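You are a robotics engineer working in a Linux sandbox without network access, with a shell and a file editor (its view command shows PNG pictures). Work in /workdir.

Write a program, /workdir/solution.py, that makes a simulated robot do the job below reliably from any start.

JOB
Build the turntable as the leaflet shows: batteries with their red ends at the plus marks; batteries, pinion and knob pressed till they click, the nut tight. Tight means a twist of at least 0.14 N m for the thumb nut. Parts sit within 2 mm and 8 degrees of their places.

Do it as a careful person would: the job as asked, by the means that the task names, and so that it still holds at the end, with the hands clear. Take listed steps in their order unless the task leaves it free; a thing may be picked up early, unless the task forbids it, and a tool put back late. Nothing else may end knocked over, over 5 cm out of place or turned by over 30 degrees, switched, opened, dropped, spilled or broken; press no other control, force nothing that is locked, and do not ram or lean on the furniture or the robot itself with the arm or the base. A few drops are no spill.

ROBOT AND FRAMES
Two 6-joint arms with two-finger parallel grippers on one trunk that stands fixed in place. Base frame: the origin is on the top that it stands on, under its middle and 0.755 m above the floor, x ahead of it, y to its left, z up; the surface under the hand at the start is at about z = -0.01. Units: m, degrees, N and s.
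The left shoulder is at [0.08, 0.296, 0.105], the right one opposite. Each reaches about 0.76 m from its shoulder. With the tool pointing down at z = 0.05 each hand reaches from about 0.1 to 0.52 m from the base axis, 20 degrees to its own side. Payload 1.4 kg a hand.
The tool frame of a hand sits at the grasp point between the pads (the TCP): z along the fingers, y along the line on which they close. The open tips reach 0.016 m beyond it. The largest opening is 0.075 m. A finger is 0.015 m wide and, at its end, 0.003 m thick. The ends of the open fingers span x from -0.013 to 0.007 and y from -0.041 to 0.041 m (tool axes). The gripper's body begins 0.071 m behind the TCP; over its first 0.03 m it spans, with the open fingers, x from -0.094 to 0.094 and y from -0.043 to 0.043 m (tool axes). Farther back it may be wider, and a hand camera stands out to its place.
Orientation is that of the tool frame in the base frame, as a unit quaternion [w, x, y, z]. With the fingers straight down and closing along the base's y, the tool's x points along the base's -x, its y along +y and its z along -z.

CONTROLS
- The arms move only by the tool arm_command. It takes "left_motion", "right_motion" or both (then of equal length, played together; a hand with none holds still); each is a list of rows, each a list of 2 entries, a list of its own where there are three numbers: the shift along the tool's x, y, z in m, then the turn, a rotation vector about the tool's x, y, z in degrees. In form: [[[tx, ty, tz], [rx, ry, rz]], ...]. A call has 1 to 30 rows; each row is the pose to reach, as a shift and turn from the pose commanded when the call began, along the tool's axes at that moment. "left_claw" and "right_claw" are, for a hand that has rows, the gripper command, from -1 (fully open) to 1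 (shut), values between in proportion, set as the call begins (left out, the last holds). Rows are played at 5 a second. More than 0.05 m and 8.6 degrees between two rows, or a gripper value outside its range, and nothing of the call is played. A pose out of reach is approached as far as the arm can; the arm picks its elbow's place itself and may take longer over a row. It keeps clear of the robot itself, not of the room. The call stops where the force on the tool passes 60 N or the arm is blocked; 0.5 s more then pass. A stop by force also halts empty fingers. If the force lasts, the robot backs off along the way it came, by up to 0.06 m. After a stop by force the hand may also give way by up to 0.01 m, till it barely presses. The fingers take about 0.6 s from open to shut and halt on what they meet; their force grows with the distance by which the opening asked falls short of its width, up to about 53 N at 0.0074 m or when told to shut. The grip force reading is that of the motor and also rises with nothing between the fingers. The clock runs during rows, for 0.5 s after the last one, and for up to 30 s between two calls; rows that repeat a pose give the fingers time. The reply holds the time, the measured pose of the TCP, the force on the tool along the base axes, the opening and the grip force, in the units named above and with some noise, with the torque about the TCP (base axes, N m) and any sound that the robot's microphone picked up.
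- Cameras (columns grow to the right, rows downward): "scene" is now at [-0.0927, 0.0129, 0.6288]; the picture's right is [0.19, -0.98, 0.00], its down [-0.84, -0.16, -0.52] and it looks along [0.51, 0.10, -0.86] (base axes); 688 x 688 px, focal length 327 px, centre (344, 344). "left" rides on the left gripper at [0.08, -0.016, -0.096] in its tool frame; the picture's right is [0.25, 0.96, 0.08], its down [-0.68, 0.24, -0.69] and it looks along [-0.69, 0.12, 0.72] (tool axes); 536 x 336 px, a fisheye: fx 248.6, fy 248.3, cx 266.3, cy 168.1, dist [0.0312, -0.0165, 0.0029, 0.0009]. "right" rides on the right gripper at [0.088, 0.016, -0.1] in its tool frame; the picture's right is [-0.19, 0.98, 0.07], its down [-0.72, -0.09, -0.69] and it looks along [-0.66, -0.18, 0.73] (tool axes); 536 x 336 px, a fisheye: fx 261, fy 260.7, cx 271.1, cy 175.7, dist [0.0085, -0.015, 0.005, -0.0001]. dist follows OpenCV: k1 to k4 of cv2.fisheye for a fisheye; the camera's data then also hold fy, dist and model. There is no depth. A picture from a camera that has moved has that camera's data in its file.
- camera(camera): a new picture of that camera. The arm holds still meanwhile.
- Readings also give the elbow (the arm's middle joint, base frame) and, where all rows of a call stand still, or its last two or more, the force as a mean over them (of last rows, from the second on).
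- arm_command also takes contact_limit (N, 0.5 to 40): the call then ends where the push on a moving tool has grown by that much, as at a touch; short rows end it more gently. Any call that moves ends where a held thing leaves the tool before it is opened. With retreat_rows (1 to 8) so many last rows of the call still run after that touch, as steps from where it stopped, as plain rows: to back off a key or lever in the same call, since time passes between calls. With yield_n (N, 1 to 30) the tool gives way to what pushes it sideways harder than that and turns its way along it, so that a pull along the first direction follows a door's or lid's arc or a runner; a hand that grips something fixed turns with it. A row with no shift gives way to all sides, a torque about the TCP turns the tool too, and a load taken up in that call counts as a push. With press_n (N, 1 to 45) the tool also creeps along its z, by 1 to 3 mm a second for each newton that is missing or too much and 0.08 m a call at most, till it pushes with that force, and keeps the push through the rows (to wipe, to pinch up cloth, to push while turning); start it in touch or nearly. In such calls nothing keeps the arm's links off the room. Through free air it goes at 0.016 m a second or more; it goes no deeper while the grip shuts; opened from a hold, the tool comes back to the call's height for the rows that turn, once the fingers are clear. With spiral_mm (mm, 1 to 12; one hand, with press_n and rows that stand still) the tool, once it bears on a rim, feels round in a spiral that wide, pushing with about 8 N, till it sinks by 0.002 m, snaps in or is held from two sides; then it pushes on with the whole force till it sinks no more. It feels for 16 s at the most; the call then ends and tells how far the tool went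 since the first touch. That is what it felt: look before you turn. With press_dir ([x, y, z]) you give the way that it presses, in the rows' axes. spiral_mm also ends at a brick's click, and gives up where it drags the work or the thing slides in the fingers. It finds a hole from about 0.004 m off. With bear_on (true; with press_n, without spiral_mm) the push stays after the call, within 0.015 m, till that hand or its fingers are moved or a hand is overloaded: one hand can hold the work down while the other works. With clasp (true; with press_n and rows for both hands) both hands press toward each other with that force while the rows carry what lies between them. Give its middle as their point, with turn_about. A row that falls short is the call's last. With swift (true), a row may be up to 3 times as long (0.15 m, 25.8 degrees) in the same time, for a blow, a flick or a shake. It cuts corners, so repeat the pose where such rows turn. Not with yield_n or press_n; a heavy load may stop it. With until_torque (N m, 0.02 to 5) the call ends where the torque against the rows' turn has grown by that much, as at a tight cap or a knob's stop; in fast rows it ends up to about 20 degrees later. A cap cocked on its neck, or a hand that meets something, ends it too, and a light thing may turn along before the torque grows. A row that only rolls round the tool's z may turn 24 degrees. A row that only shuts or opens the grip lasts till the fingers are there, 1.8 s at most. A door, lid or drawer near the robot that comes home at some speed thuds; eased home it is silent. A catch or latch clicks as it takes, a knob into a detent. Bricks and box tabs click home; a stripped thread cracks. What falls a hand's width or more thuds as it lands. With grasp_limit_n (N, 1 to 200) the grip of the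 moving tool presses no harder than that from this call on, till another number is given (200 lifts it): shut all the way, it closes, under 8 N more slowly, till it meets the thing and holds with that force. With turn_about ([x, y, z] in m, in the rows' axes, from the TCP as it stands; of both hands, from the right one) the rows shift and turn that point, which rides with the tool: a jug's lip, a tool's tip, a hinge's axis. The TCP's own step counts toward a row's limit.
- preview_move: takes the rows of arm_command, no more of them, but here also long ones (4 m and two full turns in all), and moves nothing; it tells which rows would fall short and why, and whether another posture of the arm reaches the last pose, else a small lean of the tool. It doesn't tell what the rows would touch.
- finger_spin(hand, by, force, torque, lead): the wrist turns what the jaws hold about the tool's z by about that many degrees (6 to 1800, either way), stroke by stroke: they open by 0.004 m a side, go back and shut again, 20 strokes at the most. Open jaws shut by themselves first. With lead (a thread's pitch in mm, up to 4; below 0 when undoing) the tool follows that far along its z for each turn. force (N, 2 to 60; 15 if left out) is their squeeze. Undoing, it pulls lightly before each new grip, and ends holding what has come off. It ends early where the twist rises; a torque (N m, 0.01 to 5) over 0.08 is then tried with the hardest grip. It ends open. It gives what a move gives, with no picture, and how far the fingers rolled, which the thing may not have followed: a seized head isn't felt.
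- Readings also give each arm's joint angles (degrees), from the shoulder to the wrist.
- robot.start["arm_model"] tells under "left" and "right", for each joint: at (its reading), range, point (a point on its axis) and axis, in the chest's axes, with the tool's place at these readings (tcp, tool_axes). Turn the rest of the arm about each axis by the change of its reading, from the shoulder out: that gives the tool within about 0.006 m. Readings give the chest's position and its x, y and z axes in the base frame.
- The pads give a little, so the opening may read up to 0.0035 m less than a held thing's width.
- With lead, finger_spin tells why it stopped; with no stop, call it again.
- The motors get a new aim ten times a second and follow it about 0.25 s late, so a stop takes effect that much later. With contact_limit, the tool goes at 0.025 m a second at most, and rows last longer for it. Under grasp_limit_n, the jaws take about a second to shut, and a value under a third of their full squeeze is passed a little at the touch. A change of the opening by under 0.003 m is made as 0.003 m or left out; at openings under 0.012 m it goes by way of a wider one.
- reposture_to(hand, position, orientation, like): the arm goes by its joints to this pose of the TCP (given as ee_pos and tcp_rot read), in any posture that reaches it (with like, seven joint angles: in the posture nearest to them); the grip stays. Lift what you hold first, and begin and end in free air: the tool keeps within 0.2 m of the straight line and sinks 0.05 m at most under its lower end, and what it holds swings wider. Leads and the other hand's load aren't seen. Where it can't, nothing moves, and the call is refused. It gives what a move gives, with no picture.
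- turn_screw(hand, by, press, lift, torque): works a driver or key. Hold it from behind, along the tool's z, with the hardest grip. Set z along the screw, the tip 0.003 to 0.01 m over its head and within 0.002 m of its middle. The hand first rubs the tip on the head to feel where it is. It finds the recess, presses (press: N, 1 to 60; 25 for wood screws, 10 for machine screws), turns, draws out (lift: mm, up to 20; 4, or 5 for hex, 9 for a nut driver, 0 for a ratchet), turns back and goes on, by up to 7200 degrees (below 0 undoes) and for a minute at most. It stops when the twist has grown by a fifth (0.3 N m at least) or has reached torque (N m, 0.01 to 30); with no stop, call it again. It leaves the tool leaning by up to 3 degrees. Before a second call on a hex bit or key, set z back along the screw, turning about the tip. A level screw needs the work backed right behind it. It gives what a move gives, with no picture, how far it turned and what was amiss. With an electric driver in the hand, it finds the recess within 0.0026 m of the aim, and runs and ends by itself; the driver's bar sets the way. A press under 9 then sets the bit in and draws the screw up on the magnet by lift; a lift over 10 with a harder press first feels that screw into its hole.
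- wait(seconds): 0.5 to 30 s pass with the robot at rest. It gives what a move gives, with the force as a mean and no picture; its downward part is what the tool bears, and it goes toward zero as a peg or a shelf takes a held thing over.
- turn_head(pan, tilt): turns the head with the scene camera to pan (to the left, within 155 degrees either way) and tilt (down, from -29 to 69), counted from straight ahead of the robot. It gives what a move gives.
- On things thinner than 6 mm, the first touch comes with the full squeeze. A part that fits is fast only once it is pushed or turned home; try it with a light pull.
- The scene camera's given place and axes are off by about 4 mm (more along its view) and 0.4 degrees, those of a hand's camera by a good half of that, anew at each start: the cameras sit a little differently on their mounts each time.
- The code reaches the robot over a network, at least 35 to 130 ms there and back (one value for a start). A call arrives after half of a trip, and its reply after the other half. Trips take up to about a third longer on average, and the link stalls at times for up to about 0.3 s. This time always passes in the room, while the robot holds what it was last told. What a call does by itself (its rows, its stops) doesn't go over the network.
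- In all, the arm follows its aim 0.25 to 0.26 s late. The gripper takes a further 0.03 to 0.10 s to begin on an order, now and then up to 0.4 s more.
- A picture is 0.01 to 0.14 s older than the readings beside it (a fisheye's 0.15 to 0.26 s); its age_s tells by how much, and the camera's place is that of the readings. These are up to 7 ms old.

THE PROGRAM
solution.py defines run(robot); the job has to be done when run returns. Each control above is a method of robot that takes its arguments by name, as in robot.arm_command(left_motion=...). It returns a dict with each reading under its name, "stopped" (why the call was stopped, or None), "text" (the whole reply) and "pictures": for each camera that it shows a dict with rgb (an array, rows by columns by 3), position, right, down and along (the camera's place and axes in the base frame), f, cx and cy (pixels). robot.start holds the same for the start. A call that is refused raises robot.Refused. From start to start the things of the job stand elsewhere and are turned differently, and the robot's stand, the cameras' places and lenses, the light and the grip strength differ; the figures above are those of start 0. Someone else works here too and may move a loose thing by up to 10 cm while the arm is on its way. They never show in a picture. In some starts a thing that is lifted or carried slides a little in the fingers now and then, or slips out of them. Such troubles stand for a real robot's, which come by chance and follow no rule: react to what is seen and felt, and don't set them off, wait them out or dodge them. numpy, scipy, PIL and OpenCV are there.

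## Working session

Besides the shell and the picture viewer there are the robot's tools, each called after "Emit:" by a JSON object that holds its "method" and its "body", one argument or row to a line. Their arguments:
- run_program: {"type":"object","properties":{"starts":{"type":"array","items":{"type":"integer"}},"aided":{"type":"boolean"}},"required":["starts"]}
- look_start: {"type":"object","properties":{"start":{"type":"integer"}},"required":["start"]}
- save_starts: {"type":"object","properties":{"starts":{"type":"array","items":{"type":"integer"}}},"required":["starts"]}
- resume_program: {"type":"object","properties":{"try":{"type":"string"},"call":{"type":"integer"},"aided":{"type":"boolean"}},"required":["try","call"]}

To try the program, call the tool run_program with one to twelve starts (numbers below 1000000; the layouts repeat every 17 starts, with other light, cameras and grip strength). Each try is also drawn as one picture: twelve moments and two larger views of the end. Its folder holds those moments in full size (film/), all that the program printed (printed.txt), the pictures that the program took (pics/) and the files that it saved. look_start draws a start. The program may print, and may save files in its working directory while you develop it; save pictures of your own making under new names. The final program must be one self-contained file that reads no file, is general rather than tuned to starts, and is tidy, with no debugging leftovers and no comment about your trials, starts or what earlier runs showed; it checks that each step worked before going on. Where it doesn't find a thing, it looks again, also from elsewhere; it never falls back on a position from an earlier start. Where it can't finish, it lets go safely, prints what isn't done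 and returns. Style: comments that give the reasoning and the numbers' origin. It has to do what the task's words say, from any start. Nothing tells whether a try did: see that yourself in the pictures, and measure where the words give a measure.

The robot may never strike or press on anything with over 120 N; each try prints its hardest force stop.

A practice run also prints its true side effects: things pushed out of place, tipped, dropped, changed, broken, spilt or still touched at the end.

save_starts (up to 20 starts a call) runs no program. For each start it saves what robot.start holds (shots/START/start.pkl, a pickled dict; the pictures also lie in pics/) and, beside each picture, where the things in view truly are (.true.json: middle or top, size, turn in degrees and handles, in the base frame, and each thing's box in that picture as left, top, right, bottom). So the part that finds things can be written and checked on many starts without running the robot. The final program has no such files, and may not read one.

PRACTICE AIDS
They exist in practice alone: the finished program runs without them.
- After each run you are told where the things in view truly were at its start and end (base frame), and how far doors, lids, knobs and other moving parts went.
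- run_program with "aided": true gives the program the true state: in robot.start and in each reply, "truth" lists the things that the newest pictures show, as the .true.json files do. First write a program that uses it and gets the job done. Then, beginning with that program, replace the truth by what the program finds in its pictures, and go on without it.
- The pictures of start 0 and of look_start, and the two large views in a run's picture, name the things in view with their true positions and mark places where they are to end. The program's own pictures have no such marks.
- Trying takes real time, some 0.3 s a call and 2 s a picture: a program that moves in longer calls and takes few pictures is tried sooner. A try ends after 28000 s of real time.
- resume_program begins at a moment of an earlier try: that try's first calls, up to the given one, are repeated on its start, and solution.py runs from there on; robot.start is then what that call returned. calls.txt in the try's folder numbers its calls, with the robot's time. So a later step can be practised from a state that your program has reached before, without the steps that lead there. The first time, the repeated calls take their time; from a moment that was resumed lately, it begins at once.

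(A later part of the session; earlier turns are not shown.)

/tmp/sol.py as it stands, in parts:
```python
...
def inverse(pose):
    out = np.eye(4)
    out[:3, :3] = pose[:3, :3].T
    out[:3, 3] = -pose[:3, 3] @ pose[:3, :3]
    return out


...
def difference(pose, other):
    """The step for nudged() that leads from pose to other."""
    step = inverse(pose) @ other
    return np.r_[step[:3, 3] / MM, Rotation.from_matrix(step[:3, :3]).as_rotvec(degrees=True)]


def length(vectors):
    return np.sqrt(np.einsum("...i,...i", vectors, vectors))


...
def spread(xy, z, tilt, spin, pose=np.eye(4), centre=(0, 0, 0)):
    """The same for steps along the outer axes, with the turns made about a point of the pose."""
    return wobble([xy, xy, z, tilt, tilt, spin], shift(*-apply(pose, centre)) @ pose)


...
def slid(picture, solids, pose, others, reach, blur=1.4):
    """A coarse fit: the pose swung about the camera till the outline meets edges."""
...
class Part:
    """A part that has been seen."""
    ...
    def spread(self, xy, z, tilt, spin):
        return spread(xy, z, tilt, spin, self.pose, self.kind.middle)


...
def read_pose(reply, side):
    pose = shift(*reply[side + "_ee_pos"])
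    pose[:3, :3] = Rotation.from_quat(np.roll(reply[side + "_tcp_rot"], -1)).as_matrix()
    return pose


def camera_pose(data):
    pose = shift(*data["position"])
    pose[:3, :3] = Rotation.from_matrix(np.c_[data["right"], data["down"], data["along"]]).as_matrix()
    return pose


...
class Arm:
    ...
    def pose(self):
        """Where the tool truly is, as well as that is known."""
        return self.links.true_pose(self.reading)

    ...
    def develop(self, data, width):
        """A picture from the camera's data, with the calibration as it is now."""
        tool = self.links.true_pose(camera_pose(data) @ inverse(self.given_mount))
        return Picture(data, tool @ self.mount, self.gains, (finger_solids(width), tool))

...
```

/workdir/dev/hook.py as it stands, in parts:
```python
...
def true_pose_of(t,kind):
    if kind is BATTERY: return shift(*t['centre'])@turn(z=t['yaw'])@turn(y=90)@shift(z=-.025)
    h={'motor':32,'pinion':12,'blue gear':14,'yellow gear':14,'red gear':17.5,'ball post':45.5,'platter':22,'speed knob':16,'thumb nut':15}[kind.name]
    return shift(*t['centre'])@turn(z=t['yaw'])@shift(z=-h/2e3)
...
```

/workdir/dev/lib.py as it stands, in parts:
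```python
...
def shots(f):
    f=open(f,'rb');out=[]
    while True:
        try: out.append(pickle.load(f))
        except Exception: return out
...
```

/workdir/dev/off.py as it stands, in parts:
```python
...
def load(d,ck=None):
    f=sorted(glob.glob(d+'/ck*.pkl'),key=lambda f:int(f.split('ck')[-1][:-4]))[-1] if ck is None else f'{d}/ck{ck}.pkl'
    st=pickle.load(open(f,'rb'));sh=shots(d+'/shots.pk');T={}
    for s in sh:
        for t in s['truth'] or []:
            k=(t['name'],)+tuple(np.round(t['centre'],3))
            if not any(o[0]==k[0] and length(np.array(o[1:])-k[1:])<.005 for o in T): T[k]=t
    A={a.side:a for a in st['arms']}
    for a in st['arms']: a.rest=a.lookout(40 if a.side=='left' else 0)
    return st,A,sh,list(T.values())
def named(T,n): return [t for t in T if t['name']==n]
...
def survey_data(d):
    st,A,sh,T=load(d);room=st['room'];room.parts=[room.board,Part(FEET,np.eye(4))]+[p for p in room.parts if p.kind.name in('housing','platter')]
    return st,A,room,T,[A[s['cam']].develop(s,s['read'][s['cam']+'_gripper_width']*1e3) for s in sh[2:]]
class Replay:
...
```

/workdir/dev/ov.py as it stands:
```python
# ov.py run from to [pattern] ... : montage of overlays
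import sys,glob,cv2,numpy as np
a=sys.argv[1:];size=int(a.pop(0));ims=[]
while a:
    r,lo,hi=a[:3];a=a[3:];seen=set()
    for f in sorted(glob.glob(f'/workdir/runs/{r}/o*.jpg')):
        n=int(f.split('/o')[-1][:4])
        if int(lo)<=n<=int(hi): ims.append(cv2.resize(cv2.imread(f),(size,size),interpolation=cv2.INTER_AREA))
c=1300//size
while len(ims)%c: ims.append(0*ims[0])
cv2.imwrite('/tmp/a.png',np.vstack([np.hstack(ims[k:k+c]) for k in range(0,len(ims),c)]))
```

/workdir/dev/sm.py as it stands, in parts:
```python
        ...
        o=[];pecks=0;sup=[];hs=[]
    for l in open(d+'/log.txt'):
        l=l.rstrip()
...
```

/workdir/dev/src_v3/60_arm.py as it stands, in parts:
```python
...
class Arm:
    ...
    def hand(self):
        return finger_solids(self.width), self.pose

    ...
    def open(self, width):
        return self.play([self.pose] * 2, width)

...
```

Emit:
{"method": "run_program", "body": {
  "starts": [0,12,13,15,3,24,43,31],
  "aided": true
}}

```text
start 0: the program ran to its end; ended at 1866 s after 1225 calls; force stops 0; side effects: none; picture: runs/039_start0/film.png
truly, at the start (base frame, m): motor middle [0.269, 0.044, 0.006], turned 108.0 degrees; blue gear middle [0.03, 0.529, -0.003], turned -86.0 degrees; yellow gear middle [0.256, 0.361, 0.006], turned 21.0 degrees; red gear middle [0.24, 0.456, 0.008], turned -11.0 degrees; ball post middle [0.162, 0.052, 0.013], turned 113.0 degrees; ball post middle [0.177, 0.381, 0.022], turned 61.0 degrees; ball post middle [0.191, 0.437, 0.022], turned 87.0 degrees; ball post middle [0.108, 0.501, -0.002], turned -89.0 degrees; platter middle [0.436, -0.319, 0.01], turned 137.0 degrees; pinion middle [0.247, -0.011, -0.004], turned -47.0 degrees; battery middle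 [0.458, -0.107, 0.006], turned 42.0 degrees; battery middle [0.237, -0.413, 0.006], turned -1.0 degrees; battery middle [0.33, 0.047, -0.003], turned 174.0 degrees; thumb nut middle [0.204, -0.352, 0.007], turned -64.0 degrees; speed knob middle [0.435, -0.183, 0.007], turned -17.0 degrees; turntable housing middle [0.283, 0.191, 0.042], turned -85.0 degrees
truly, at the end (base frame, m): ball post middle [0.221, 0.124, 0.028], turned 7.0 degrees; platter middle [0.283, 0.191, 0.062], turned -20.0 degrees; battery middle [0.205, 0.185, 0.016], turned -86.0 degrees; thumb nut middle [0.283, 0.191, 0.081], turned 122.0 degrees; speed knob middle [0.206, 0.096, 0.049], turned -52.0 degrees; turntable leaflet middle [0.379, 0.52, 0.132], turned -85.0 degrees; turntable housing middle [0.283, 0.191, 0.042], turned -85.0 degrees; blue backdrop board middle [0.336, 0.152, 0.0], turned -85.0 degrees
Trying again, as the battery isn't where it was.
Trying again, as the motor isn't where it was.
Trying again, as the ball post isn't where it was.
Trying again, as the ball post isn't where it was.
Trying again, as the ball post isn't where it was.
Trying again, as the ball post isn't where it was.
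built

start 12: the program ran to its end; ended at 1326 s after 983 calls; force stops 0; side effects: none; picture: runs/039_start12/film.png
truly, at the start (base frame, m): motor middle [0.232, 0.018, 0.008], turned -53.0 degrees; blue gear middle [0.25, 0.589, 0.008], turned 155.0 degrees; yellow gear middle [0.21, 0.385, 0.008], turned -78.0 degrees; red gear middle [0.248, 0.45, 0.01], turned -14.0 degrees; ball post middle [0.229, 0.511, 0.024], turned 20.0 degrees; ball post middle [0.173, 0.447, 0.024], turned 170.0 degrees; ball post middle [0.175, 0.542, 0.024], turned 88.0 degrees; platter middle [0.334, -0.337, 0.012], turned -12.0 degrees; pinion middle [0.153, -0.024, -0.002], turned 144.0 degrees; battery middle [0.438, -0.131, 0.008], turned 113.0 degrees; battery middle [0.297, -0.059, -0.001], turned 17.0 degrees; battery middle [0.4, -0.035, 0.008], turned 85.0 degrees; thumb nut middle [0.119, -0.354, 0.008], turned 0.0 degrees; speed knob middle [0.161, -0.237, 0.009], turned 60.0 degrees; turntable leaflet middle [0.406, 0.506, 0.133], turned -93.0 degrees; pair of orange shorts middle [0.098, 0.955, 0.19], its own corners (two of the hem, then the upper outer ends) [[0.057, 0.967, 0.158], [0.055, 0.848, 0.158], [0.163, 0.832, 0.161], [0.196, 0.972, 0.159]], the middle of its top edge [0.116, 0.877, 0.158], 18% lying open
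truly, at the end (base frame, m): motor middle [0.303, 0.241, 0.023], turned -49.0 degrees; ball post middle [0.204, 0.257, 0.03], turned -44.0 degrees; ball post middle [0.33, 0.127, 0.03], turned -66.0 degrees; ball post middle [0.336, 0.251, 0.03], turned 73.0 degrees; ball post middle [0.199, 0.133, 0.03], turned -14.0 degrees; platter middle [0.268, 0.191, 0.064], turned 148.0 degrees; battery middle [0.19, 0.196, 0.018], turned -92.0 degrees; battery middle [0.242, 0.193, 0.019], turned -92.0 degrees; battery middle [0.216, 0.194, 0.019], turned -92.0 degrees; thumb nut middle [0.119, -0.354, 0.008], turned 0.0 degrees; speed knob middle [0.179, 0.107, 0.051], turned -162.0 degrees; turntable leaflet middle [0.406, 0.506, 0.133], turned -93.0 degrees; turntable housing middle [0.268, 0.192, 0.044], turned -93.0 degrees; blue backdrop board middle [0.316, 0.147, 0.001], turned -93.0 degrees; carton leaflet middle [0.187, -0.297, -0.211], turned 177.0 degrees
Trying again, as the red gear isn't where it was.
Trying again, as stopped in row 11 (right hand): the arm was blocked (arm near the robot's body); the commanded pose is now the measured one.
Trying again, as a pose was out of reach.
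Trying again, as a pose was out of reach.
Trying again, as a pose was out of reach.
Trying again, as a pose was out of reach.
Trying again, as a pose was out of reach.
ended Halt('troubles')

start 13: the program ran to its end; ended at 1751 s after 2301 calls; force stops 0; side effects: none; picture: runs/039_start13/film.png
truly, at the start (base frame, m): motor middle [0.344, -0.035, 0.01], turned -77.0 degrees; blue gear middle [0.128, 0.507, 0.001], turned -66.0 degrees; yellow gear middle [0.205, 0.004, 0.001], turned 178.0 degrees; red gear middle [0.345, 0.389, 0.011], turned 173.0 degrees; ball post middle [0.244, 0.319, 0.025], turned -162.0 degrees; ball post middle [0.265, 0.433, 0.025], turned -9.0 degrees; ball post middle [0.226, 0.477, 0.001], turned -97.0 degrees; ball post middle [0.222, 0.509, 0.016], turned 165.0 degrees; platter middle [0.369, -0.355, 0.014], turned 26.0 degrees; pinion middle [0.384, -0.019, 0.0], turned -105.0 degrees; battery middle [0.52, -0.041, 0.01], turned -46.0 degrees; battery middle [0.383, -0.105, 0.001], turned -101.0 degrees; battery middle [0.437, -0.096, 0.009], turned 4.0 degrees; thumb nut middle [0.272, -0.438, 0.01], turned -63.0 degrees; speed knob middle [0.148, -0.321, 0.004], turned 88.0 degrees; turntable housing middle [0.341, 0.149, 0.045], turned -96.0 degrees
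truly, at the end (base frame, m): motor middle [0.352, 0.173, 0.025], turned 153.0 degrees; blue gear middle [0.128, 0.507, 0.001], turned -66.0 degrees; yellow gear middle [0.205, 0.004, 0.001], turned 178.0 degrees; red gear middle [0.345, 0.389, 0.011], turned 173.0 degrees; ball post middle [0.244, 0.319, 0.025], turned -162.0 degrees; ball post middle [0.265, 0.433, 0.025], turned -9.0 degrees; ball post middle [0.226, 0.477, 0.001], turned -97.0 degrees; ball post middle [0.222, 0.509, 0.016], turned 165.0 degrees; platter middle [0.369, -0.355, 0.014], turned 27.0 degrees; pinion middle [0.384, -0.019, 0.0], turned -105.0 degrees; battery middle [0.238, 0.132, 0.02], turned -95.0 degrees; battery middle [0.263, 0.13, 0.02], turned -95.0 degrees; battery middle [0.289, 0.128, 0.021], turned -95.0 degrees; thumb nut middle [0.272, -0.438, 0.01], turned -63.0 degrees; speed knob middle [0.148, -0.321, 0.004], turned 88.0 degrees; turntable leaflet middle [0.496, 0.454, 0.135], turned -96.0 degrees
Trying again, as a pose was out of reach.
Trying again, as the battery doesn't click.
Trying again, as stopped in row 3 (left hand): the held thing left the tool; the commanded pose is now the measured one.
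Trying again, as stopped in row 2 (left hand): the held thing left the tool; the commanded pose is now the measured one.
Trying again, as the motor isn't where it was.
Trying again, as the motor isn't where it was.
Trying again, as a motor isn't to be seen.
ended Halt('troubles')

start 15: the program ran to its end; ended at 1442 s after 1101 calls; force stops 0; side effects: none; picture: runs/039_start15/film.png
truly, at the start (base frame, m): motor middle [0.298, 0.035, 0.01], turned 68.0 degrees; blue gear middle [0.072, 0.583, 0.001], turned -70.0 degrees; yellow gear middle [0.236, 0.394, 0.01], turned 74.0 degrees; red gear middle [0.243, 0.458, 0.012], turned 129.0 degrees; ball post middle [0.182, 0.376, 0.026], turned 33.0 degrees; ball post middle [0.16, 0.412, 0.026], turned 126.0 degrees; ball post middle [0.149, 0.451, 0.026], turned 88.0 degrees; ball post middle [0.221, 0.578, 0.026], turned 123.0 degrees; platter middle [0.421, -0.283, 0.014], turned 73.0 degrees; pinion middle [0.188, -0.034, 0.0], turned -94.0 degrees; battery middle [0.459, 0.073, 0.01], turned -25.0 degrees; battery middle [0.162, 0.053, 0.001], turned -78.0 degrees; battery middle [0.378, 0.009, 0.001], turned -6.0 degrees; thumb nut middle [0.22, -0.346, 0.011], turned -86.0 degrees; speed knob middle [0.251, 0.029, 0.002], turned 50.0 degrees; turntable leaflet middle [0.384, 0.547, 0.136], turned -86.0 degrees
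truly, at the end (base frame, m): motor middle [0.311, 0.272, 0.025], turned 73.0 degrees; ball post middle [0.344, 0.286, 0.032], turned 12.0 degrees; ball post middle [0.351, 0.162, 0.032], turned 12.0 degrees; ball post middle [0.212, 0.278, 0.032], turned 96.0 degrees; platter middle [0.282, 0.22, 0.066], turned -110.0 degrees; battery middle [0.23, 0.217, 0.021], turned -87.0 degrees; thumb nut middle [0.282, 0.22, 0.086], turned 134.0 degrees; speed knob middle [0.203, 0.126, 0.053], turned 49.0 degrees; turntable leaflet middle [0.384, 0.547, 0.136], turned -86.0 degrees; turntable housing middle [0.282, 0.22, 0.046], turned -87.0 degrees; blue backdrop board middle [0.334, 0.18, 0.004], turned -86.0 degrees; carton leaflet middle [0.255, -0.275, -0.208], turned -176.0 degrees
Trying again, as the speed knob isn't where it was.
Trying again, as the speed knob isn't where it was.
built

start 3: the program ran to its end; ended at 1287 s after 640 calls; force stops 0; side effects: none; picture: runs/039_start3/film.png
truly, at the start (base frame, m): motor middle [0.158, -0.159, 0.006], turned 79.0 degrees; blue gear middle [0.303, 0.336, 0.006], turned -69.0 degrees; yellow gear middle [0.29, 0.549, 0.006], turned -67.0 degrees; red gear middle [0.298, 0.402, 0.008], turned 101.0 degrees; ball post middle [0.243, 0.348, 0.022], turned 74.0 degrees; ball post middle [0.22, 0.294, 0.022], turned -37.0 degrees; ball post middle [0.242, 0.428, 0.022], turned 138.0 degrees; ball post middle [0.198, 0.448, 0.022], turned -27.0 degrees; platter middle [0.43, -0.371, 0.01], turned -149.0 degrees; pinion middle [0.196, -0.208, 0.005], turned 2.0 degrees; battery middle [0.188, -0.03, -0.003], turned 109.0 degrees; battery middle [0.378, -0.096, -0.003], turned 170.0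 degrees; battery middle [0.372, -0.033, -0.003], turned -7.0 degrees; thumb nut middle [0.241, -0.414, 0.007], turned -168.0 degrees; speed knob middle [0.426, -0.205, 0.007], turned -69.0 degrees; turntable housing middle [0.313, 0.152, 0.042], turned -91.0 degrees
truly, at the end (base frame, m): motor middle [0.346, 0.203, 0.021], turned 163.0 degrees; blue gear middle [0.303, 0.336, 0.006], turned -69.0 degrees; yellow gear middle [0.29, 0.549, 0.006], turned -67.0 degrees; red gear middle [0.298, 0.402, 0.008], turned 101.0 degrees; ball post middle [0.243, 0.348, 0.022], turned 74.0 degrees; ball post middle [0.22, 0.294, 0.022], turned -37.0 degrees; ball post middle [0.242, 0.428, 0.022], turned 138.0 degrees; ball post middle [0.198, 0.448, 0.022], turned -27.0 degrees; platter middle [0.43, -0.371, 0.01], turned -149.0 degrees; pinion middle [0.141, 0.049, -0.004], turned 87.0 degrees; battery middle [0.261, 0.153, 0.017], turned -91.0 degrees; battery middle [0.235, 0.154, 0.017], turned -91.0 degrees; battery middle [0.287, 0.153, 0.017], turned -91.0 degrees; thumb nut middle [0.241, -0.414, 0.007], turned -168.0 degrees; speed knob middle [0.426, -0.205, 0.007], turned -69.0 degrees; pair of orange shorts middle [0.119, 0.909, 0.189], its own corners (two of the hem, then the upper outer ends) [[0.077, 0.921, 0.157], [0.079, 0.801, 0.157], [0.187, 0.789, 0.16], [0.216, 0.929, 0.158]], the middle of its top edge [0.139, 0.832, 0.157], 18% lying open
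Trying again, as the pinion isn't where it was.
Trying again, as a pinion isn't to be seen.
Trying again, as no hand gets at the pinion.
Trying again, as no hand gets at the pinion.
Trying again, as no hand gets at the pinion.
Trying again, as no hand gets at the pinion.
Trying again, as no hand gets at the pinion.
ended Halt('troubles')

start 24: the program ran to its end; ended at 1218 s after 683 calls; force stops 0; side effects: none; picture: runs/039_start24/film.png
truly, at the start (base frame, m): motor middle [0.215, -0.216, 0.018], turned 179.0 degrees; blue gear middle [0.228, 0.357, 0.009], turned -160.0 degrees; yellow gear middle [0.181, 0.617, 0.009], turned -111.0 degrees; red gear middle [0.218, 0.444, 0.01], turned 118.0 degrees; ball post middle [0.17, 0.446, 0.025], turned -171.0 degrees; ball post middle [0.149, 0.238, 0.025], turned 152.0 degrees; ball post middle [0.172, 0.485, 0.025], turned -135.0 degrees; ball post middle [0.121, 0.629, 0.025], turned -87.0 degrees; platter middle [0.413, -0.301, 0.013], turned 82.0 degrees; pinion middle [0.267, -0.24, 0.008], turned -110.0 degrees; battery middle [0.495, -0.018, 0.009], turned 96.0 degrees; battery middle [0.205, -0.27, 0.009], turned -140.0 degrees; battery middle [0.449, -0.143, 0.009], turned 174.0 degrees; thumb nut middle [0.372, 0.066, 0.0], turned -132.0 degrees; speed knob middle [0.212, -0.317, 0.01], turned -34.0 degrees; turntable leaflet middle [0.358, 0.538, 0.134], turned -84.0 degrees
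truly, at the end (base frame, m): motor middle [0.297, 0.261, 0.024], turned -96.0 degrees; blue gear middle [0.313, 0.239, 0.038], turned 105.0 degrees; yellow gear middle [0.306, 0.211, 0.044], turned -153.0 degrees; red gear middle [0.27, 0.207, 0.055], turned -20.0 degrees; ball post middle [0.17, 0.446, 0.025], turned -171.0 degrees; ball post middle [0.149, 0.238, 0.025], turned 152.0 degrees; ball post middle [0.172, 0.485, 0.025], turned -135.0 degrees; platter middle [0.413, -0.301, 0.013], turned 82.0 degrees; pinion middle [0.297, 0.261, 0.036], turned -33.0 degrees; battery middle [0.244, 0.204, 0.019], turned -83.0 degrees; battery middle [0.193, 0.199, 0.019], turned -84.0 degrees; battery middle [0.218, 0.202, 0.02], turned -84.0 degrees; thumb nut middle [0.372, 0.066, 0.0], turned -132.0 degrees; speed knob middle [0.212, -0.317, 0.01], turned -34.0 degrees; turntable leaflet middle [0.358, 0.538, 0.134], turned -84.0 degrees; turntable housing middle [0.27, 0.207, 0.045], turned -84.0 degrees
Trying again, as the battery isn't where it was.
Trying again, as the battery isn't where it was.
Trying again, as the battery isn't where it was.
Trying again, as the battery isn't where it was.
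Trying again, as the battery isn't where it was.
Trying again, as the pinion isn't where it was.
Trying again, as the ball post isn't where it was.
ended Halt('troubles')

start 43: the program ran to its end; ended at 1042 s after 701 calls; force stops 0; side effects: none; picture: runs/039_start43/film.png
truly, at the start (base frame, m): motor middle [0.332, 0.054, 0.01], turned -10.0 degrees; blue gear middle [0.172, 0.65, 0.01], turned 82.0 degrees; yellow gear middle [0.253, 0.368, 0.01], turned -70.0 degrees; red gear middle [0.246, 0.456, 0.011], turned 31.0 degrees; ball post middle [0.182, 0.372, 0.025], turned 116.0 degrees; ball post middle [0.176, 0.437, 0.025], turned 128.0 degrees; ball post middle [0.162, 0.482, 0.025], turned 65.0 degrees; ball post middle [0.183, 0.603, 0.025], turned -11.0 degrees; platter middle [0.43, -0.292, 0.014], turned 24.0 degrees; pinion middle [0.324, -0.13, 0.009], turned -8.0 degrees; battery middle [0.487, 0.024, 0.01], turned 4.0 degrees; battery middle [0.397, -0.064, 0.007], turned -86.0 degrees; battery middle [0.357, -0.018, 0.001], turned -98.0 degrees; thumb nut middle [0.231, -0.346, 0.01], turned 97.0 degrees; speed knob middle [0.236, -0.252, 0.011], turned -7.0 degrees; turntable leaflet middle [0.381, 0.547, 0.135], turned -85.0 degrees
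truly, at the end (base frame, m): motor middle [0.302, 0.269, 0.025], turned -11.0 degrees; blue gear middle [0.172, 0.65, 0.01], turned 82.0 degrees; yellow gear middle [0.253, 0.368, 0.01], turned -70.0 degrees; red gear middle [0.246, 0.456, 0.011], turned 31.0 degrees; ball post middle [0.182, 0.372, 0.025], turned 116.0 degrees; ball post middle [0.176, 0.437, 0.025], turned 128.0 degrees; ball post middle [0.162, 0.482, 0.025], turned 65.0 degrees; ball post middle [0.183, 0.603, 0.025], turned -12.0 degrees; platter middle [0.43, -0.292, 0.014], turned 24.0 degrees; pinion middle [0.324, -0.13, 0.009], turned -8.0 degrees; battery middle [0.249, 0.213, 0.02], turned -84.0 degrees; thumb nut middle [0.231, -0.346, 0.01], turned 97.0 degrees; speed knob middle [0.236, -0.252, 0.011], turned -7.0 degrees; blue backdrop board middle [0.338, 0.18, 0.003], turned -85.0 degrees; carton leaflet middle [0.269, -0.276, -0.209], turned -175.0 degrees; turntable housing middle [0.275, 0.215, 0.045], turned -84.0 degrees
Trying again, as the battery doesn't click.
Trying again, as the battery doesn't click.
Trying again, as the motor isn't where it was.
Trying again, as the motor isn't where it was.
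Trying again, as the motor isn't where it was.
Trying again, as the pinion isn't where it was.
Trying again, as the pinion isn't where it was.
ended Halt('troubles')

start 31: the program ran to its end; ended at 1135 s after 1250 calls; force stops 0; side effects: none; picture: runs/039_start31/film.png
truly, at the start (base frame, m): motor middle [0.153, -0.14, 0.018], turned 164.0 degrees; blue gear middle [0.307, 0.362, 0.009], turned 53.0 degrees; yellow gear middle [0.286, 0.58, 0.009], turned 109.0 degrees; red gear middle [0.303, 0.449, 0.01], turned 132.0 degrees; ball post middle [0.224, 0.37, 0.025], turned 99.0 degrees; ball post middle [0.251, 0.431, 0.025], turned 46.0 degrees; ball post middle [0.219, 0.465, 0.025], turned 19.0 degrees; ball post middle [0.138, 0.56, 0.016], turned 92.0 degrees; platter middle [0.377, -0.33, 0.013], turned -20.0 degrees; pinion middle [0.28, -0.067, -0.001], turned 178.0 degrees; battery middle [0.477, 0.066, 0.009], turned 91.0 degrees; battery middle [0.364, -0.066, 0.0], turned -42.0 degrees; battery middle [0.378, 0.02, 0.0], turned 170.0 degrees; thumb nut middle [0.2, -0.378, 0.009], turned -56.0 degrees; speed knob middle [0.159, -0.264, 0.01], turned -146.0 degrees; blue backdrop board middle [0.348, 0.154, 0.002], turned -94.0 degrees
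truly, at the end (base frame, m): motor middle [0.338, 0.249, 0.024], turned 104.0 degrees; blue gear middle [0.349, 0.225, 0.038], turned -48.0 degrees; yellow gear middle [0.337, 0.199, 0.044], turned 31.0 degrees; red gear middle [0.301, 0.201, 0.055], turned -29.0 degrees; ball post middle [0.372, 0.258, 0.031], turned 31.0 degrees; ball post middle [0.251, 0.431, 0.025], turned 46.0 degrees; ball post middle [0.231, 0.144, 0.031], turned -25.0 degrees; platter middle [0.377, -0.33, 0.013], turned -20.0 degrees; pinion middle [0.338, 0.249, 0.036], turned -139.0 degrees; battery middle [0.224, 0.207, 0.019], turned -95.0 degrees; battery middle [0.25, 0.205, 0.019], turned -94.0 degrees; battery middle [0.276, 0.203, 0.019], turned -94.0 degrees; thumb nut middle [0.2, -0.378, 0.009], turned -56.0 degrees; speed knob middle [0.159, -0.264, 0.01], turned -146.0 degrees; turntable leaflet middle [0.448, 0.511, 0.134], turned -94.0 degrees; turntable housing middle [0.302, 0.201, 0.045], turned -94.0 degrees
Trying again, as the battery isn't where it was.
Trying again, as the motor isn't where it was.
Trying again, as the ball post isn't where it was.
Trying again, as no hand gets at the ball post.
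Trying again, as no hand gets at the ball post.
Trying again, as no hand gets at the ball post.
Trying again, as no hand gets at the ball post.
ended Halt('troubles')
```

```bash
cd /workdir; python dev/sm.py 039_start0 039_start12 039_start15 039_start24 | cut -c1-190
```

```text
== 039_start0
motor 0 0.55; motor 1 0.62;
battery #140 m.51 m.55 rel0.3 down0.7 m.63 load0.54
battery #165 m.85 m.82 rel3.2 P1 low5.1 <snap F17.4> SEAT0.6/0.86 load0.62 hous0.79
battery #201 m.75 m.09 TROUBLE the battery isn't where it was
battery #217 m.77 m.67 rel0.8 down2.3 m.62 load0.71
battery #245 m.85 m.84 rel1.2 P3 low5.8 <snap F16.1> SEAT0.7/0.91 load0.69 hous0.79
battery #288 m.92 m.87 rel0.1 down-0.5 m.86 load0.81
battery #315 m.91 m.85 rel1.5 P2 low7.1 <snap F19.9> SEAT0.6/0.59 load0.48 hous0.76
motor #355 m.66 m.21 TROUBLE the motor isn't where it was
motor #371 m.64 m.36 rel1.5 P1 low1.4 SEAT-0.6/0.41 load0.29 hous0.79
pinion #403 m.69 m.31 rel0.3 P2 low0.8 <snap F34.2> SEAT-1.4/0.41 load0.32 hous0.76
blue gear #446 m.72 m.78 rel0.2 P1 low0.3 SEAT0.5/0.84 load0.70 hous0.75
yellow gear #477 m.81 m.67 rel0.2 P1 low-1.9 SEAT-0.5/0.78 load0.69 hous0.75
red gear #511 m.72 m.75 rel1.3 P1 low28.8 low28.9 low-1.3 SEAT-2.1/0.75 load0.54 hous0.76
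ball post #557 m.76 m.78 rel0.2 P1 low-0.1 SEAT-0.2/0.83 load0.43 hous0.75
ball post #593 m.77 m.68 rel0.1 P1 low-0.2 SEAT-0.3/0.76 load0.28 hous0.68
ball post #627 m.82 m.84 rel0.1 P1 low-1.0 SEAT-0.6/0.77 load0.41 hous0.67
ball post #664 m.7 m.67 rel0.2 down1.5 m.72 load0.49
ball post #689 m.54 m.47 rel5.9 down6.3 m.08 TROUBLE the ball post isn't where it was load0.44
ball post #722 m.8 m.8 rel0.2 down0.7 m.76 load0.62
ball post #747 m.81 m.19 TROUBLE the ball post isn't where it was
ball post #762 m.0 TROUBLE the ball post isn't where it was
ball post #775 m.89 m.86 rel0.5 down0.3 m.88 load0.81
ball post #801 m.49 m.41 rel5.7 down4.7 m.0 TROUBLE the ball post isn't where it was load0.41
ball post #835 m.76 m.76 rel0.2 down0.7 m.77 load0.62
ball post #860 m.85 m.45 rel5.9 down0.4 m.86 load0.82
ball post #885 m.82 m.59 rel0.1 P1 low-1.3 SEAT0.3/0.79 load0.41 hous0.82
platter #931 m.95 m.93 rel0.0 down8.4 m.9 load0.88
platter #955 m.92 m.91 rel0.1 P3 low0.0 SEAT0.1/0.8 load0.85 hous0.00
speed knob #998 m.99 m.95 rel0.0 down0.4 m.98 load1.00
speed knob #1025 m.97 m.99 rel0.3 P1 low-0.3 <snap F18.8> SEAT0.3/1.0 load0.95 hous0.47
thumb nut #1064 m.84 m.31 rel0.0 down1.1 m.54 load0.70
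thumb nut #1103 m.77 m.42 rel0.4 P7 n n n n n n n n n n TIGHT [0.   0.05 0.08 0.14 0.24 0.33 0.35 0.36] SEAT0.5/0.98 BUILT load0.48 hous0.78
CHECKPOINT thumb nut 1103 t 1602.8 cpu 332 01:18:16
== 039_start12
ball post 0 0.59; ball post 1 0.64; motor 0 0.53; motor 1 0.64;
battery #143 m.93 m.64 rel2.8 P2 low5.7 <snap F11.7> SEAT1.4/0.8 load0.68 hous0.79
battery #182 m.78 m.76 rel1.5 P1 low5.0 <snap F5.7> SEAT1.5/0.74 load0.48 hous0.67
battery #215 m.92 m.54 rel0.6 down0.2 m.86 load0.73
battery #241 m.89 m.89 rel0.9 P3 low5.0 <snap F6.1> SEAT0.4/0.7 load0.54 hous0.75
motor #285 m.77 m.39 rel3.8 P1 low3.2 low3.4 low3.4 low3.5 low3.7 SEAT-4.3/0.4 load0.46 hous0.73
pinion #334 m.84 m.6 rel0.3 P1 low0.6 <snap F40.3> SEAT-0.5/0.52 load0.26 hous0.74
blue gear #373 m.87 m.83 rel0.2 P1 low0.9 SEAT0.3/0.85 load0.58 hous0.69
yellow gear #406 m.47 m.62 rel0.2 P2 low0.4 SEAT-1.1/0.78 load0.70 hous0.73
red gear #443 m.66 m.62 TROUBLE the red gear isn't where it was
red gear #465 m.69 m.67 rel1.4 P2 low29.6 low6.4 low-0.8 SEAT-1.5/0.66 load0.53 hous0.73
ball post #514 m.77 m.84 rel0.2 P1 low-1.1 SEAT-0.2/0.82 load0.47 hous0.67
ball post #553 m.83 m.87 rel0.1 P1 low-1.4 SEAT-0.2/0.76 load0.40 hous0.71
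ball post #589 m.83 m.75 rel0.1 P1 low-2.9 SEAT0.0/0.81 load0.38 hous0.66
ball post #628 m.69 m.63 rel0.0 down0.4 m.8 load0.60
ball post #654 m.84 m.84 rel14.4 down1.3 m.88 load0.79
ball post #679 m.84 m.79 rel0.1 P1 low-0.7 SEAT-0.5/0.79 load0.34 hous0.70
platter #728 m.96 m.94 rel0.0 down8.8 m.9 load0.86
platter #750 m.86 m.87 rel0.1 P2 low0.3 SEAT-0.0/0.73 load0.74 hous0.69
speed knob #789 m.98 m.99 rel0.0 down3.2 m.96 load0.96
speed knob #828 m.94 m.92 rel0.3 P2 low1.2 <snap F6.9> SEAT0.6/0.97 load0.88 hous0.53
thumb nut #870 TROUBLE stopped in row 11 (right hand): the arm was blocked (arm near the robot's body); t OOR#979 TROUBLE a pose was out of reach OOR#980 TROUBLE a pose was out of reach OOR#
CHECKPOINT thumb nut 870 t 1302.3 cpu 296 01:13:49
== 039_start15
battery #137 m.91 m.52 rel4.5 P1 low5.6 <snap F10.3> SEAT1.2/0.86 load0.86 hous0.78
battery #173 m.93 m.93 rel2.3 P1 low4.9 <snap F8.3> SEAT0.9/0.94 load0.86 hous0.78
battery #204 m.87 m.46 rel2.3 down2.8 m.88 load0.57
battery #386 m.92 m.88 rel2.6 P1 low5.3 <snap F9.7> SEAT0.6/0.76 load0.55 hous0.78
motor #422 m.88 m.54 rel1.5 P2 low0.7 SEAT1.1/0.94 load0.64 hous0.79
pinion #460 m.83 m.48 rel0.3 P1 low1.0 <snap F10.1> SEAT0.2/0.65 load0.41 hous0.77
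blue gear #495 m.64 m.7 rel0.2 P1 low-0.3 SEAT0.9/0.81 load0.66 hous0.77
yellow gear #528 m.76 m.74 rel0.2 P2 low0.7 SEAT-0.1/0.77 load0.73 hous0.79
red gear #566 m.75 m.59 rel1.2 P1 low29.4 low9.7 low-0.6 SEAT-1.4/0.74 load0.57 hous0.79
ball post #614 m.75 m.69 rel0.2 P1 low0.7 SEAT0.7/0.86 load0.35 hous0.78
ball post #649 m.76 m.82 rel0.0 P1 low0.2 SEAT0.1/0.79 load0.46 hous0.71
ball post #685 m.81 m.86 rel0.1 P1 low-0.6 SEAT0.1/0.77 load0.43 hous0.72
ball post #721 m.8 m.86 rel0.1 P1 low-1.2 SEAT0.0/0.81 load0.52 hous0.76
platter #769 m.98 m.95 rel0.0 down10.2 m.82 load0.93
platter #808 m.98 m.94 rel0.2 P3 low0.3 SEAT0.6/0.87 load0.94 hous0.00
speed knob #849 m.58 m.49 rel0.0 down3.3 m.6 load0.84
speed knob #874 m.65 m.2 TROUBLE the speed knob isn't where it was
speed knob #892 m.99 m.24 TROUBLE the speed knob isn't where it was
speed knob #911 m.98 m.98 rel0.6 P1 low1.3 <snap F33.9> SEAT0.6/0.97 load0.96 hous0.57
thumb nut #952 m.92 m.85 rel0.4 down2.0 m.73 load0.72
thumb nut #995 m.9 m.38 rel0.5 P1 n n n n n n n n n n TIGHT [0.   0.09 0.11 0.24 0.27 0.32 0.34 0.45 0.42] SEAT-0.5/0.96 BUILT load0.57 hous0.82
CHECKPOINT thumb nut 995 t 1201.1 cpu 208 01:06:34
== 039_start24
ball post 0 0.53; ball post 1 0.53;
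battery #136 m.85 m.17 TROUBLE the battery isn't where it was
battery #155 m.87 m.07 TROUBLE the battery isn't where it was
battery #176 m.84 m.15 TROUBLE the battery isn't where it was
battery #195 m.88 m.18 TROUBLE the battery isn't where it was
battery #215 m.78 m.02 TROUBLE the battery isn't where it was
battery #235 m.85 m.89 rel2.6 <snap F5.8> P1 low1.7 SEAT1.4/0.78 load0.76 hous0.80
battery #273 m.77 m.78 rel2.3 down3.5 m.71 load0.85
battery #298 m.92 m.68 rel0.8 P3 low3.6 <snap F9.1> SEAT1.4/0.87 load0.70 hous0.80
battery #340 m.73 m.64 rel0.0 down2.9 m.71 load0.74
battery #366 m.87 m.71 rel1.4 P2 low1.9 <snap F3.3> SEAT1.1/0.8 load0.53 hous0.79
motor #406 m.72 m.51 rel0.0 down-0.6 m.67 load0.65
motor #434 m.84 m.48 rel0.4 P2 low1.3 SEAT0.6/0.9 load0.41 hous0.78
pinion #474 m.77 m.52 rel0.0 down0.9 m.78 load0.40
pinion #499 m.78 m.09 TROUBLE the pinion isn't where it was
pinion #518 m.75 m.28 rel0.3 P3 low0.8 <snap F23.9> SEAT0.1/0.65 load0.30 hous0.80
blue gear #561 m.79 m.64 rel0.2 P1 low0.2 SEAT1.1/0.74 load0.51 hous0.78
yellow gear #593 m.81 m.79 rel0.2 P2 low0.4 SEAT-0.2/0.68 load0.62 hous0.78
red gear #631 m.8 m.65 rel1.2 P1 low29.2 low29.1 low-0.9 SEAT-1.4/0.74 load0.57 hous0.77
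ball post #678 m.76 m.18 TROUBLE the ball post isn't where it was Traceback (most recent call last): Traceback (most recent call last):
CHECKPOINT ball post 678 t 1200.1 cpu 300 01:06:51
```

```bash
cd /workdir && dev/lg 039_start24 136 142; dev/lg 039_start24 678 683; ls runs/039_start24/o01[345]*; python dev/ov.py 320 039_start24 136 160 039_start24 499 505 039_start24 678 684 039_start0 201 206 039_start0 355 360 039_start15 874 898
```

```text
FIND ball post 1 0.53 [374.77 218.85 9.21] [0.09 -1. -0. ]
FIND speed knob 0 0.95 [211.73 -320.16 7.59] [-0.01 0.01 1. ]
FIND thumb nut 0 0.87 [371.8 64.83 -1.18] [0.03 0. 1. ]
FIND motor 0 0.61 [214.97 -218.6 16.6 ] [0.03 0.01 1. ]
FIND pinion 0 0.75 [266.89 -241.09 5.6 ] [-0.01 -0.02 1. ]
CHECKPOINT battery 136 t 298.1 cpu 187 00:44:20
plan battery [497.75 -22.18 8.92] 13.2 [[500.0, -46.0, 9.0], (0, 90.0, 25.0), [242.0, 230.0, 18.0]]
plan battery [448.07 -144.4 7.22] inf []
plan battery [204.56 -271.53 5.14] inf []
 #137 t334.1 l 27 [173. -106.6 -30.8] {'claw': 0.25} -> [456.4 -18.4 48.3] F [0.1, -0.4, 0.9] w 28.1 0.1 
loose battery [1.12 3.7 1.53] [-0.64 -0.16 0. ] 0.92 84 mark 0.85
 #139 t335.5 l 3 [4.1 41.5 14.5] -> [501.6 -11.7 54.4] F [-4.2, 3.6, -0.4] w 28.1 0.0 
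loose battery [-0.06 0.02 0.1 ] [-0.07 0.02 0. ] 0.23 83 mark 0.17
TROUBLE the battery isn't where it was
 #141 t336.8 l 3 [0.5 18. -35.1] -> [502.5 -12.4 83.3] F [0.5, 0.2, -1.2] w 28.1 0.0 
 #142 t343.8 l 24 [451.4 -190.6 -178.1] -> [218.1 420.9 151.3] F [-0.8, -0.4, -1.0] w 28.1 0.2 
housing [-0.42 0.65 0.2 0.09 0.15 -0.01] 0.78 752
SEAT red gear [0.13 -0.26 -1.39] [0.09 -0.99 -0.99] 0.74 143
TRUTH red gear [0.27, 0.207, 0.055] -20.0 0 belief-true [-0.3 0.2 -0.8] foot in housing [-0. 0. 44.]
CHECKPOINT ball post 678 t 1200.1 cpu 300 01:06:51
plan ball post [374.77 218.85 9.21] 32.0 [[373.0, 241.0, 9.0], (1, 47.0, 32.0), [140.0, -70.0, -8.0], (0, 0.0, 29.0), [329.0, 276.0, 7.0]]
plan ball post [148.82 239.86 22.31] 15.5 [[149.0, 240.0, 0.0], (0, 24.0, 31.0), [200.0, 10.0, -8.0], (0, 0.0, 29.0), [329.0, 276.0, 7.0]]
plan ball post [167.83 448.41 25.16] 2.3 [[168.0, 448.0, 3.0], (0, 0.0, 29.0), [329.0, 276.0, 7.0]]
plan ball post [169.99 489.19 24.02] inf []
 #679 t1216.8 l 15 [212.1 187.1 19.1] {'claw': 0.2} -> [133.5 455.3 102.8] F [2.5, 0.6, 1.7] w 30.0 0.1 
loose ball post [-1.21 -0.77 -0.27] [0.17 0.12 0. ] 0.81 36 mark 0.76
 #681 t1218.2 l 3 [-3.5 -44.7 21.5] -> [173.6 437.6 84.7] F [-0.9, 0.6, 0.3] w 30.0 0.0 
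loose ball post [-0.12 0.01 0.25] [0.02 0.04 0. ] 0.2 54 mark 0.18
TROUBLE the ball post isn't where it was
Traceback (most recent call last):
 File "/workdir/src/95_run.py", line 63, in fill
 if self.carry(seat):
 ~~~~~~~~~~^^^^^^
 File "/workdir/src/95_run.py", line 46, in carry
 pick_up(leg.arm, leg.part, leg.tool)
 ~~~~~~~^^^^^^^^^^^^^^^^^^^^^^^^^^^^^
 File "/workdir/src/85_handle.py", line 62, in pick_up
 doubt = see_loose(room, part, arm.look(), 6, doubt)
 File "/workdir/src/85_handle.py", line 15, in see_loose
 raise Missing(part)
lib.Missing: the ball post isn't where it was

During handling of the above exception, another exception occurred:

Traceback (most recent call last):
 File "/workdir/dev/hook.py", line 67, in dev_run
 job.build();log('BUILT');print('built')
 ~~~~~~~~~^^
 File "/workdir/src/95_run.py", line 75, in build
 self.fill(self.seats[0])
 ~~~~~~~~~^^^^^^^^^^^^^^^
 File "/workdir/src/95_run.py", line 67, in fill
 log('TROUBLE', trouble); on_trouble()
 ~~~~~~~~~~^^
 File "/workdir/dev/hook.py", line 46, in on_trouble
 if OPT['troubles']<0: raise Halt('troubles')
 ^^^^^^^^^^^^^^^^^^^^^^
lib.Halt: troubles

runs/039_start24/o0138_loose_battery.jpg
runs/039_start24/o0140_loose_battery.jpg
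runs/039_start24/o0158_loose_battery.jpg
```

View /tmp/a.png

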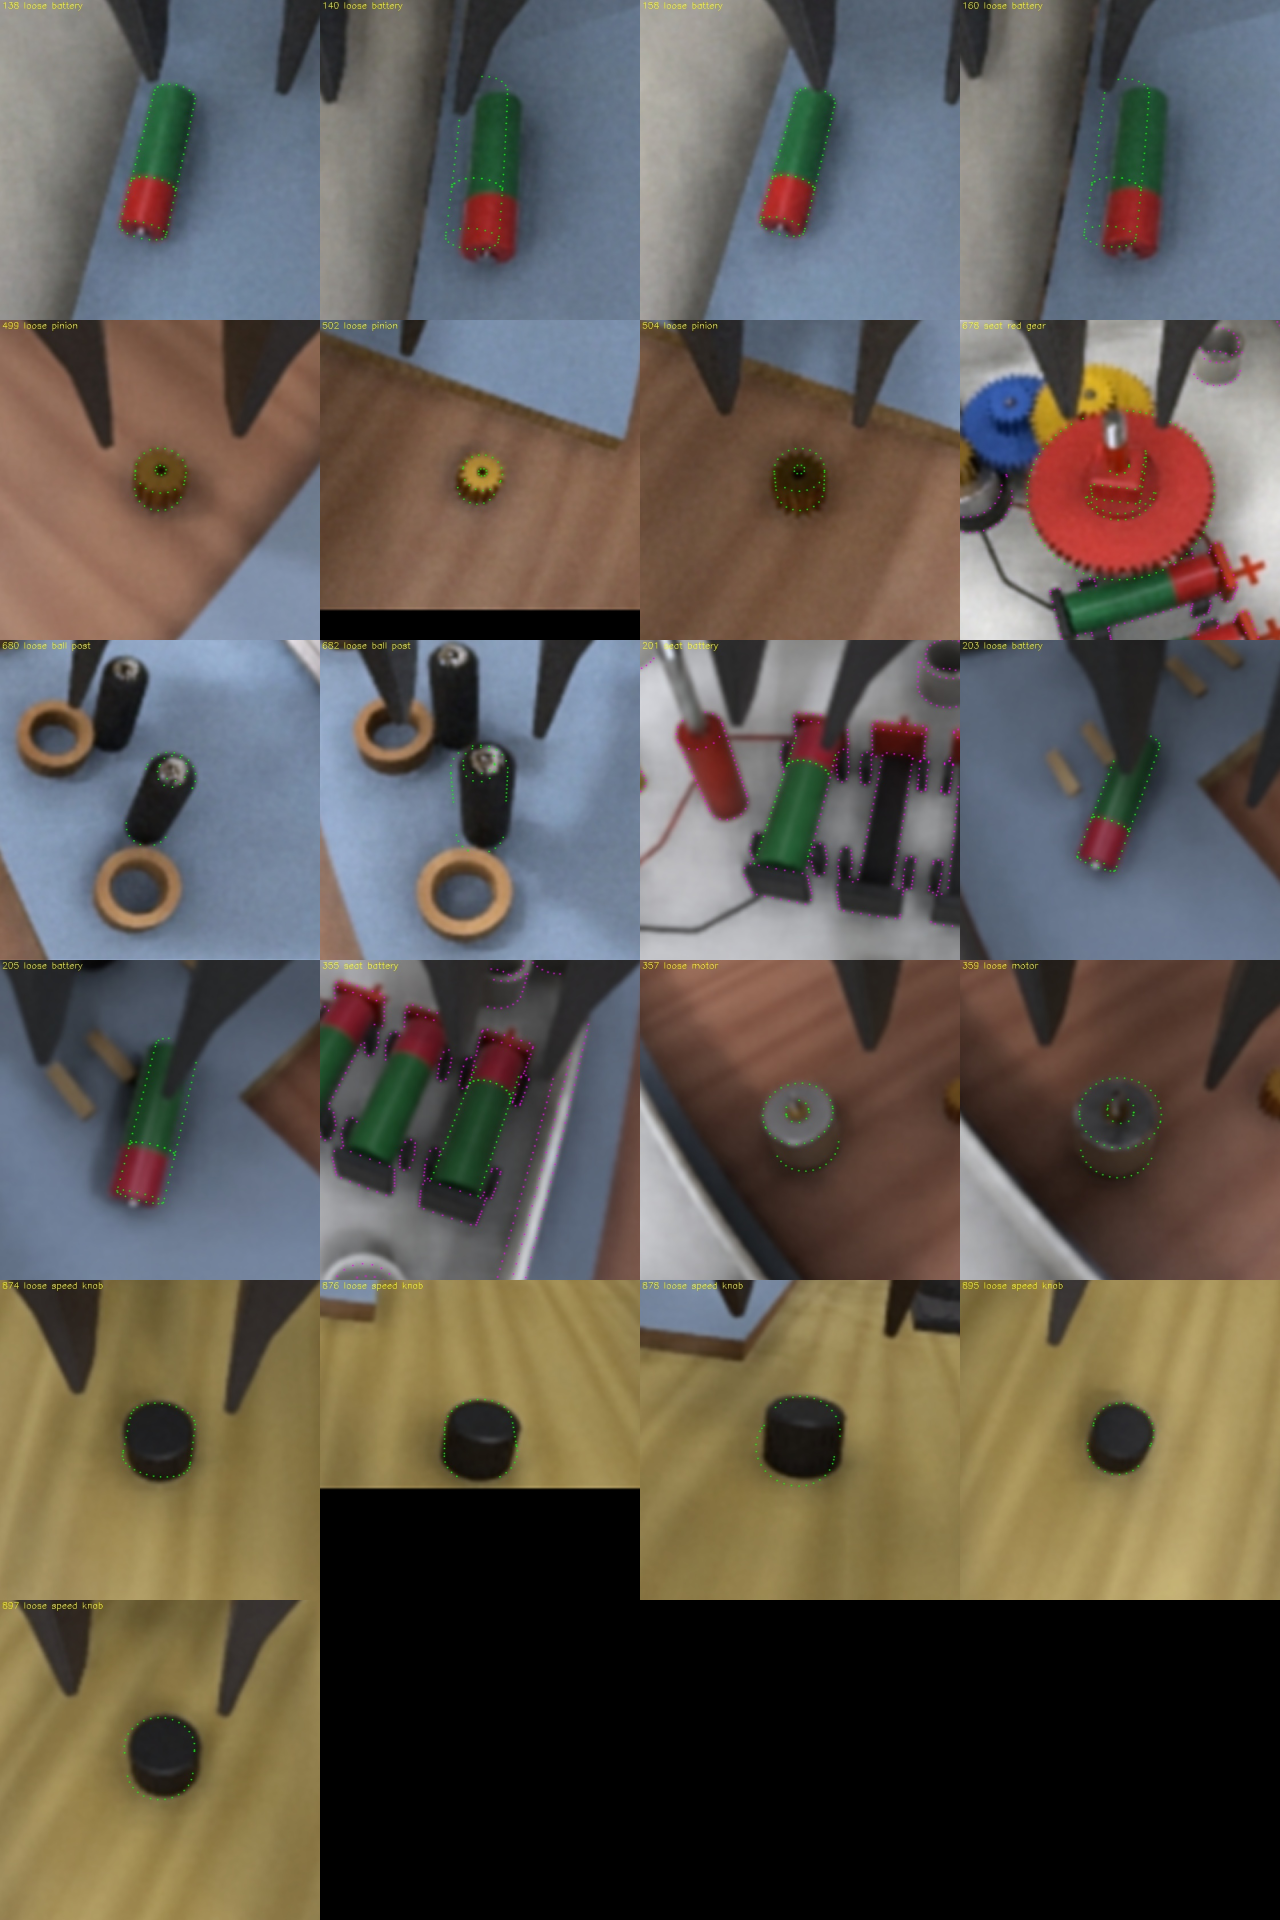

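```bash
cd /workdir && cat > dev/t18.py <<'E'
import sys;sys.path.insert(0,'/workdir/dev')
from off import *
import re
for run in sys.argv[1:]:
    d='runs/'+run;job=pickle.load(open(sorted(glob.glob(d+'/ck*.pkl'))[0],'rb'));A={a.side:a for a in job.arms};room=job.room
    S={s['n']:s for s in shots(d+'/shots.pk')};L=open(d+'/log.txt').read().split('\n');ev=[]
    for i,l in enumerate(L):
        if l.startswith('loose'): ev.append((int(L[i-1].split()[0][1:]),l[6:l.index('[')].strip()))
    print(run);o=[]
    for (n,k),(m,k2) in zip(ev,ev[1:]):
        if m!=n+2 or k!=k2 or k in('platter',): continue
        kind=KINDS_BY_NAME[k];r=[];mv=[]
        for j in (n,m):
            s=S[j];a=A[s['cam']];pic=a.develop(s,s['read'][s['cam']+'_gripper_width']*1e3)
            mv.append(length(difference(read_pose(s['read'],s['cam']),camera_pose(s)@inverse(a.given_mount))[:3]))
            c=named(s['truth'],k)
            if not c: break
            tip=A[S[m]['cam']].develop(S[m],30).hand[1][:3,3]
            t=min(c,key=lambda t:length((t['centre']-tip)[:2]));
            if t['tilt']>20: break
            p=Part(kind,true_pose_of(t,kind));st=slid(pic,kind.solids,p.pose,[pic.hand],16)
            f=Fit(pic,kind.solids,p.pose,p.spread(10,.01,.3,1),[pic.hand],(6,4,2.5),st);r.append(((f.pose[:3,3]-p.pose[:3,3])*1e3,f.support))
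        else:
            tool=pic.hand[1];o.append(f"{n}{k[:3]}{s['cam'][0]} {((r[1][0]-r[0][0])@tool[:3,:3])[:2].round(1)} mv{mv[0]:.1f}/{mv[1]:.1f}")
    print('; '.join(o),'age',s.get('age_s'))
E
python dev/t18.py 039_start24 039_start15
```

```text
039_start24
138batl [ 5.4 -4.6] mv0.3/1.0; 158batl [ 4.3 -5.4] mv1.2/1.5; 178batl [ 2.1 -2.5] mv0.2/0.3; 198batl [ 2.8 -3.6] mv0.8/0.8; 218batl [13.6 -7.5] mv0.5/1.3; 238batl [ 1.6 -1.6] mv0.4/0.5; 276batr [0.5 1.2] mv1.3/0.2; 301batl [-1.7 -1.2] mv0.6/0.4; 343batr [-1.   0.8] mv0.4/0.5; 409motr [ 0. -1.] mv0.2/0.2; 437motl [-0.5 -0.1] mv0.4/0.3; 477pinr [-0.8  0.5] mv0.4/0.4; 502pinl [ 1.7 -0.5] mv0.4/0.1; 521pinl [ 0.8 -0.1] mv0.3/0.3; 563blul [ 0.8 -0.4] mv0.7/0.9; 595yell [ 0.3 -0.1] mv0.7/0.3; 633redl [ 0.6 -0.1] mv0.5/0.4; 680ball [-1.6 -1.6] mv1.0/0.7 age 0.223
039_start15
139batl [-2.8  0.6] mv0.6/0.5; 175batl [-0.2  1.3] mv0.3/0.2; 361batr [ 2.  -1.6] mv0.6/0.0; 389batl [-1.7 -0.5] mv0.5/0.3; 424motl [1.3 0.1] mv0.2/0.2; 462pinl [-1.   1.9] mv0.4/0.4; 497blul [-0.9 -1.5] mv0.3/0.5; 530yell [0.  0.4] mv0.3/0.5; 568redl [1.1 0.2] mv0.2/0.5; 616ball [-1.   0.3] mv0.9/0.3; 651ball [-1.   0.2] mv0.5/0.4; 687ball [-0.6  0.5] mv0.1/0.3; 723ball [-0.6  0.1] mv0.4/0.3; 851spel [ 2.2 -0.3] mv0.3/1.1; 874spel [-0.4 -0.9] mv0.4/0.5; 876spel [-2.9  1.3] mv0.5/0.4; 895spel [-1.3 -0.8] mv0.7/0.3; 914spel [-0.4  0.1] mv0.2/0.5; 955thur [ 1.3 -0.7] mv0.4/0.2; 998thul [-0.2  2.1] mv0.4/0.2 age 0.209
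```

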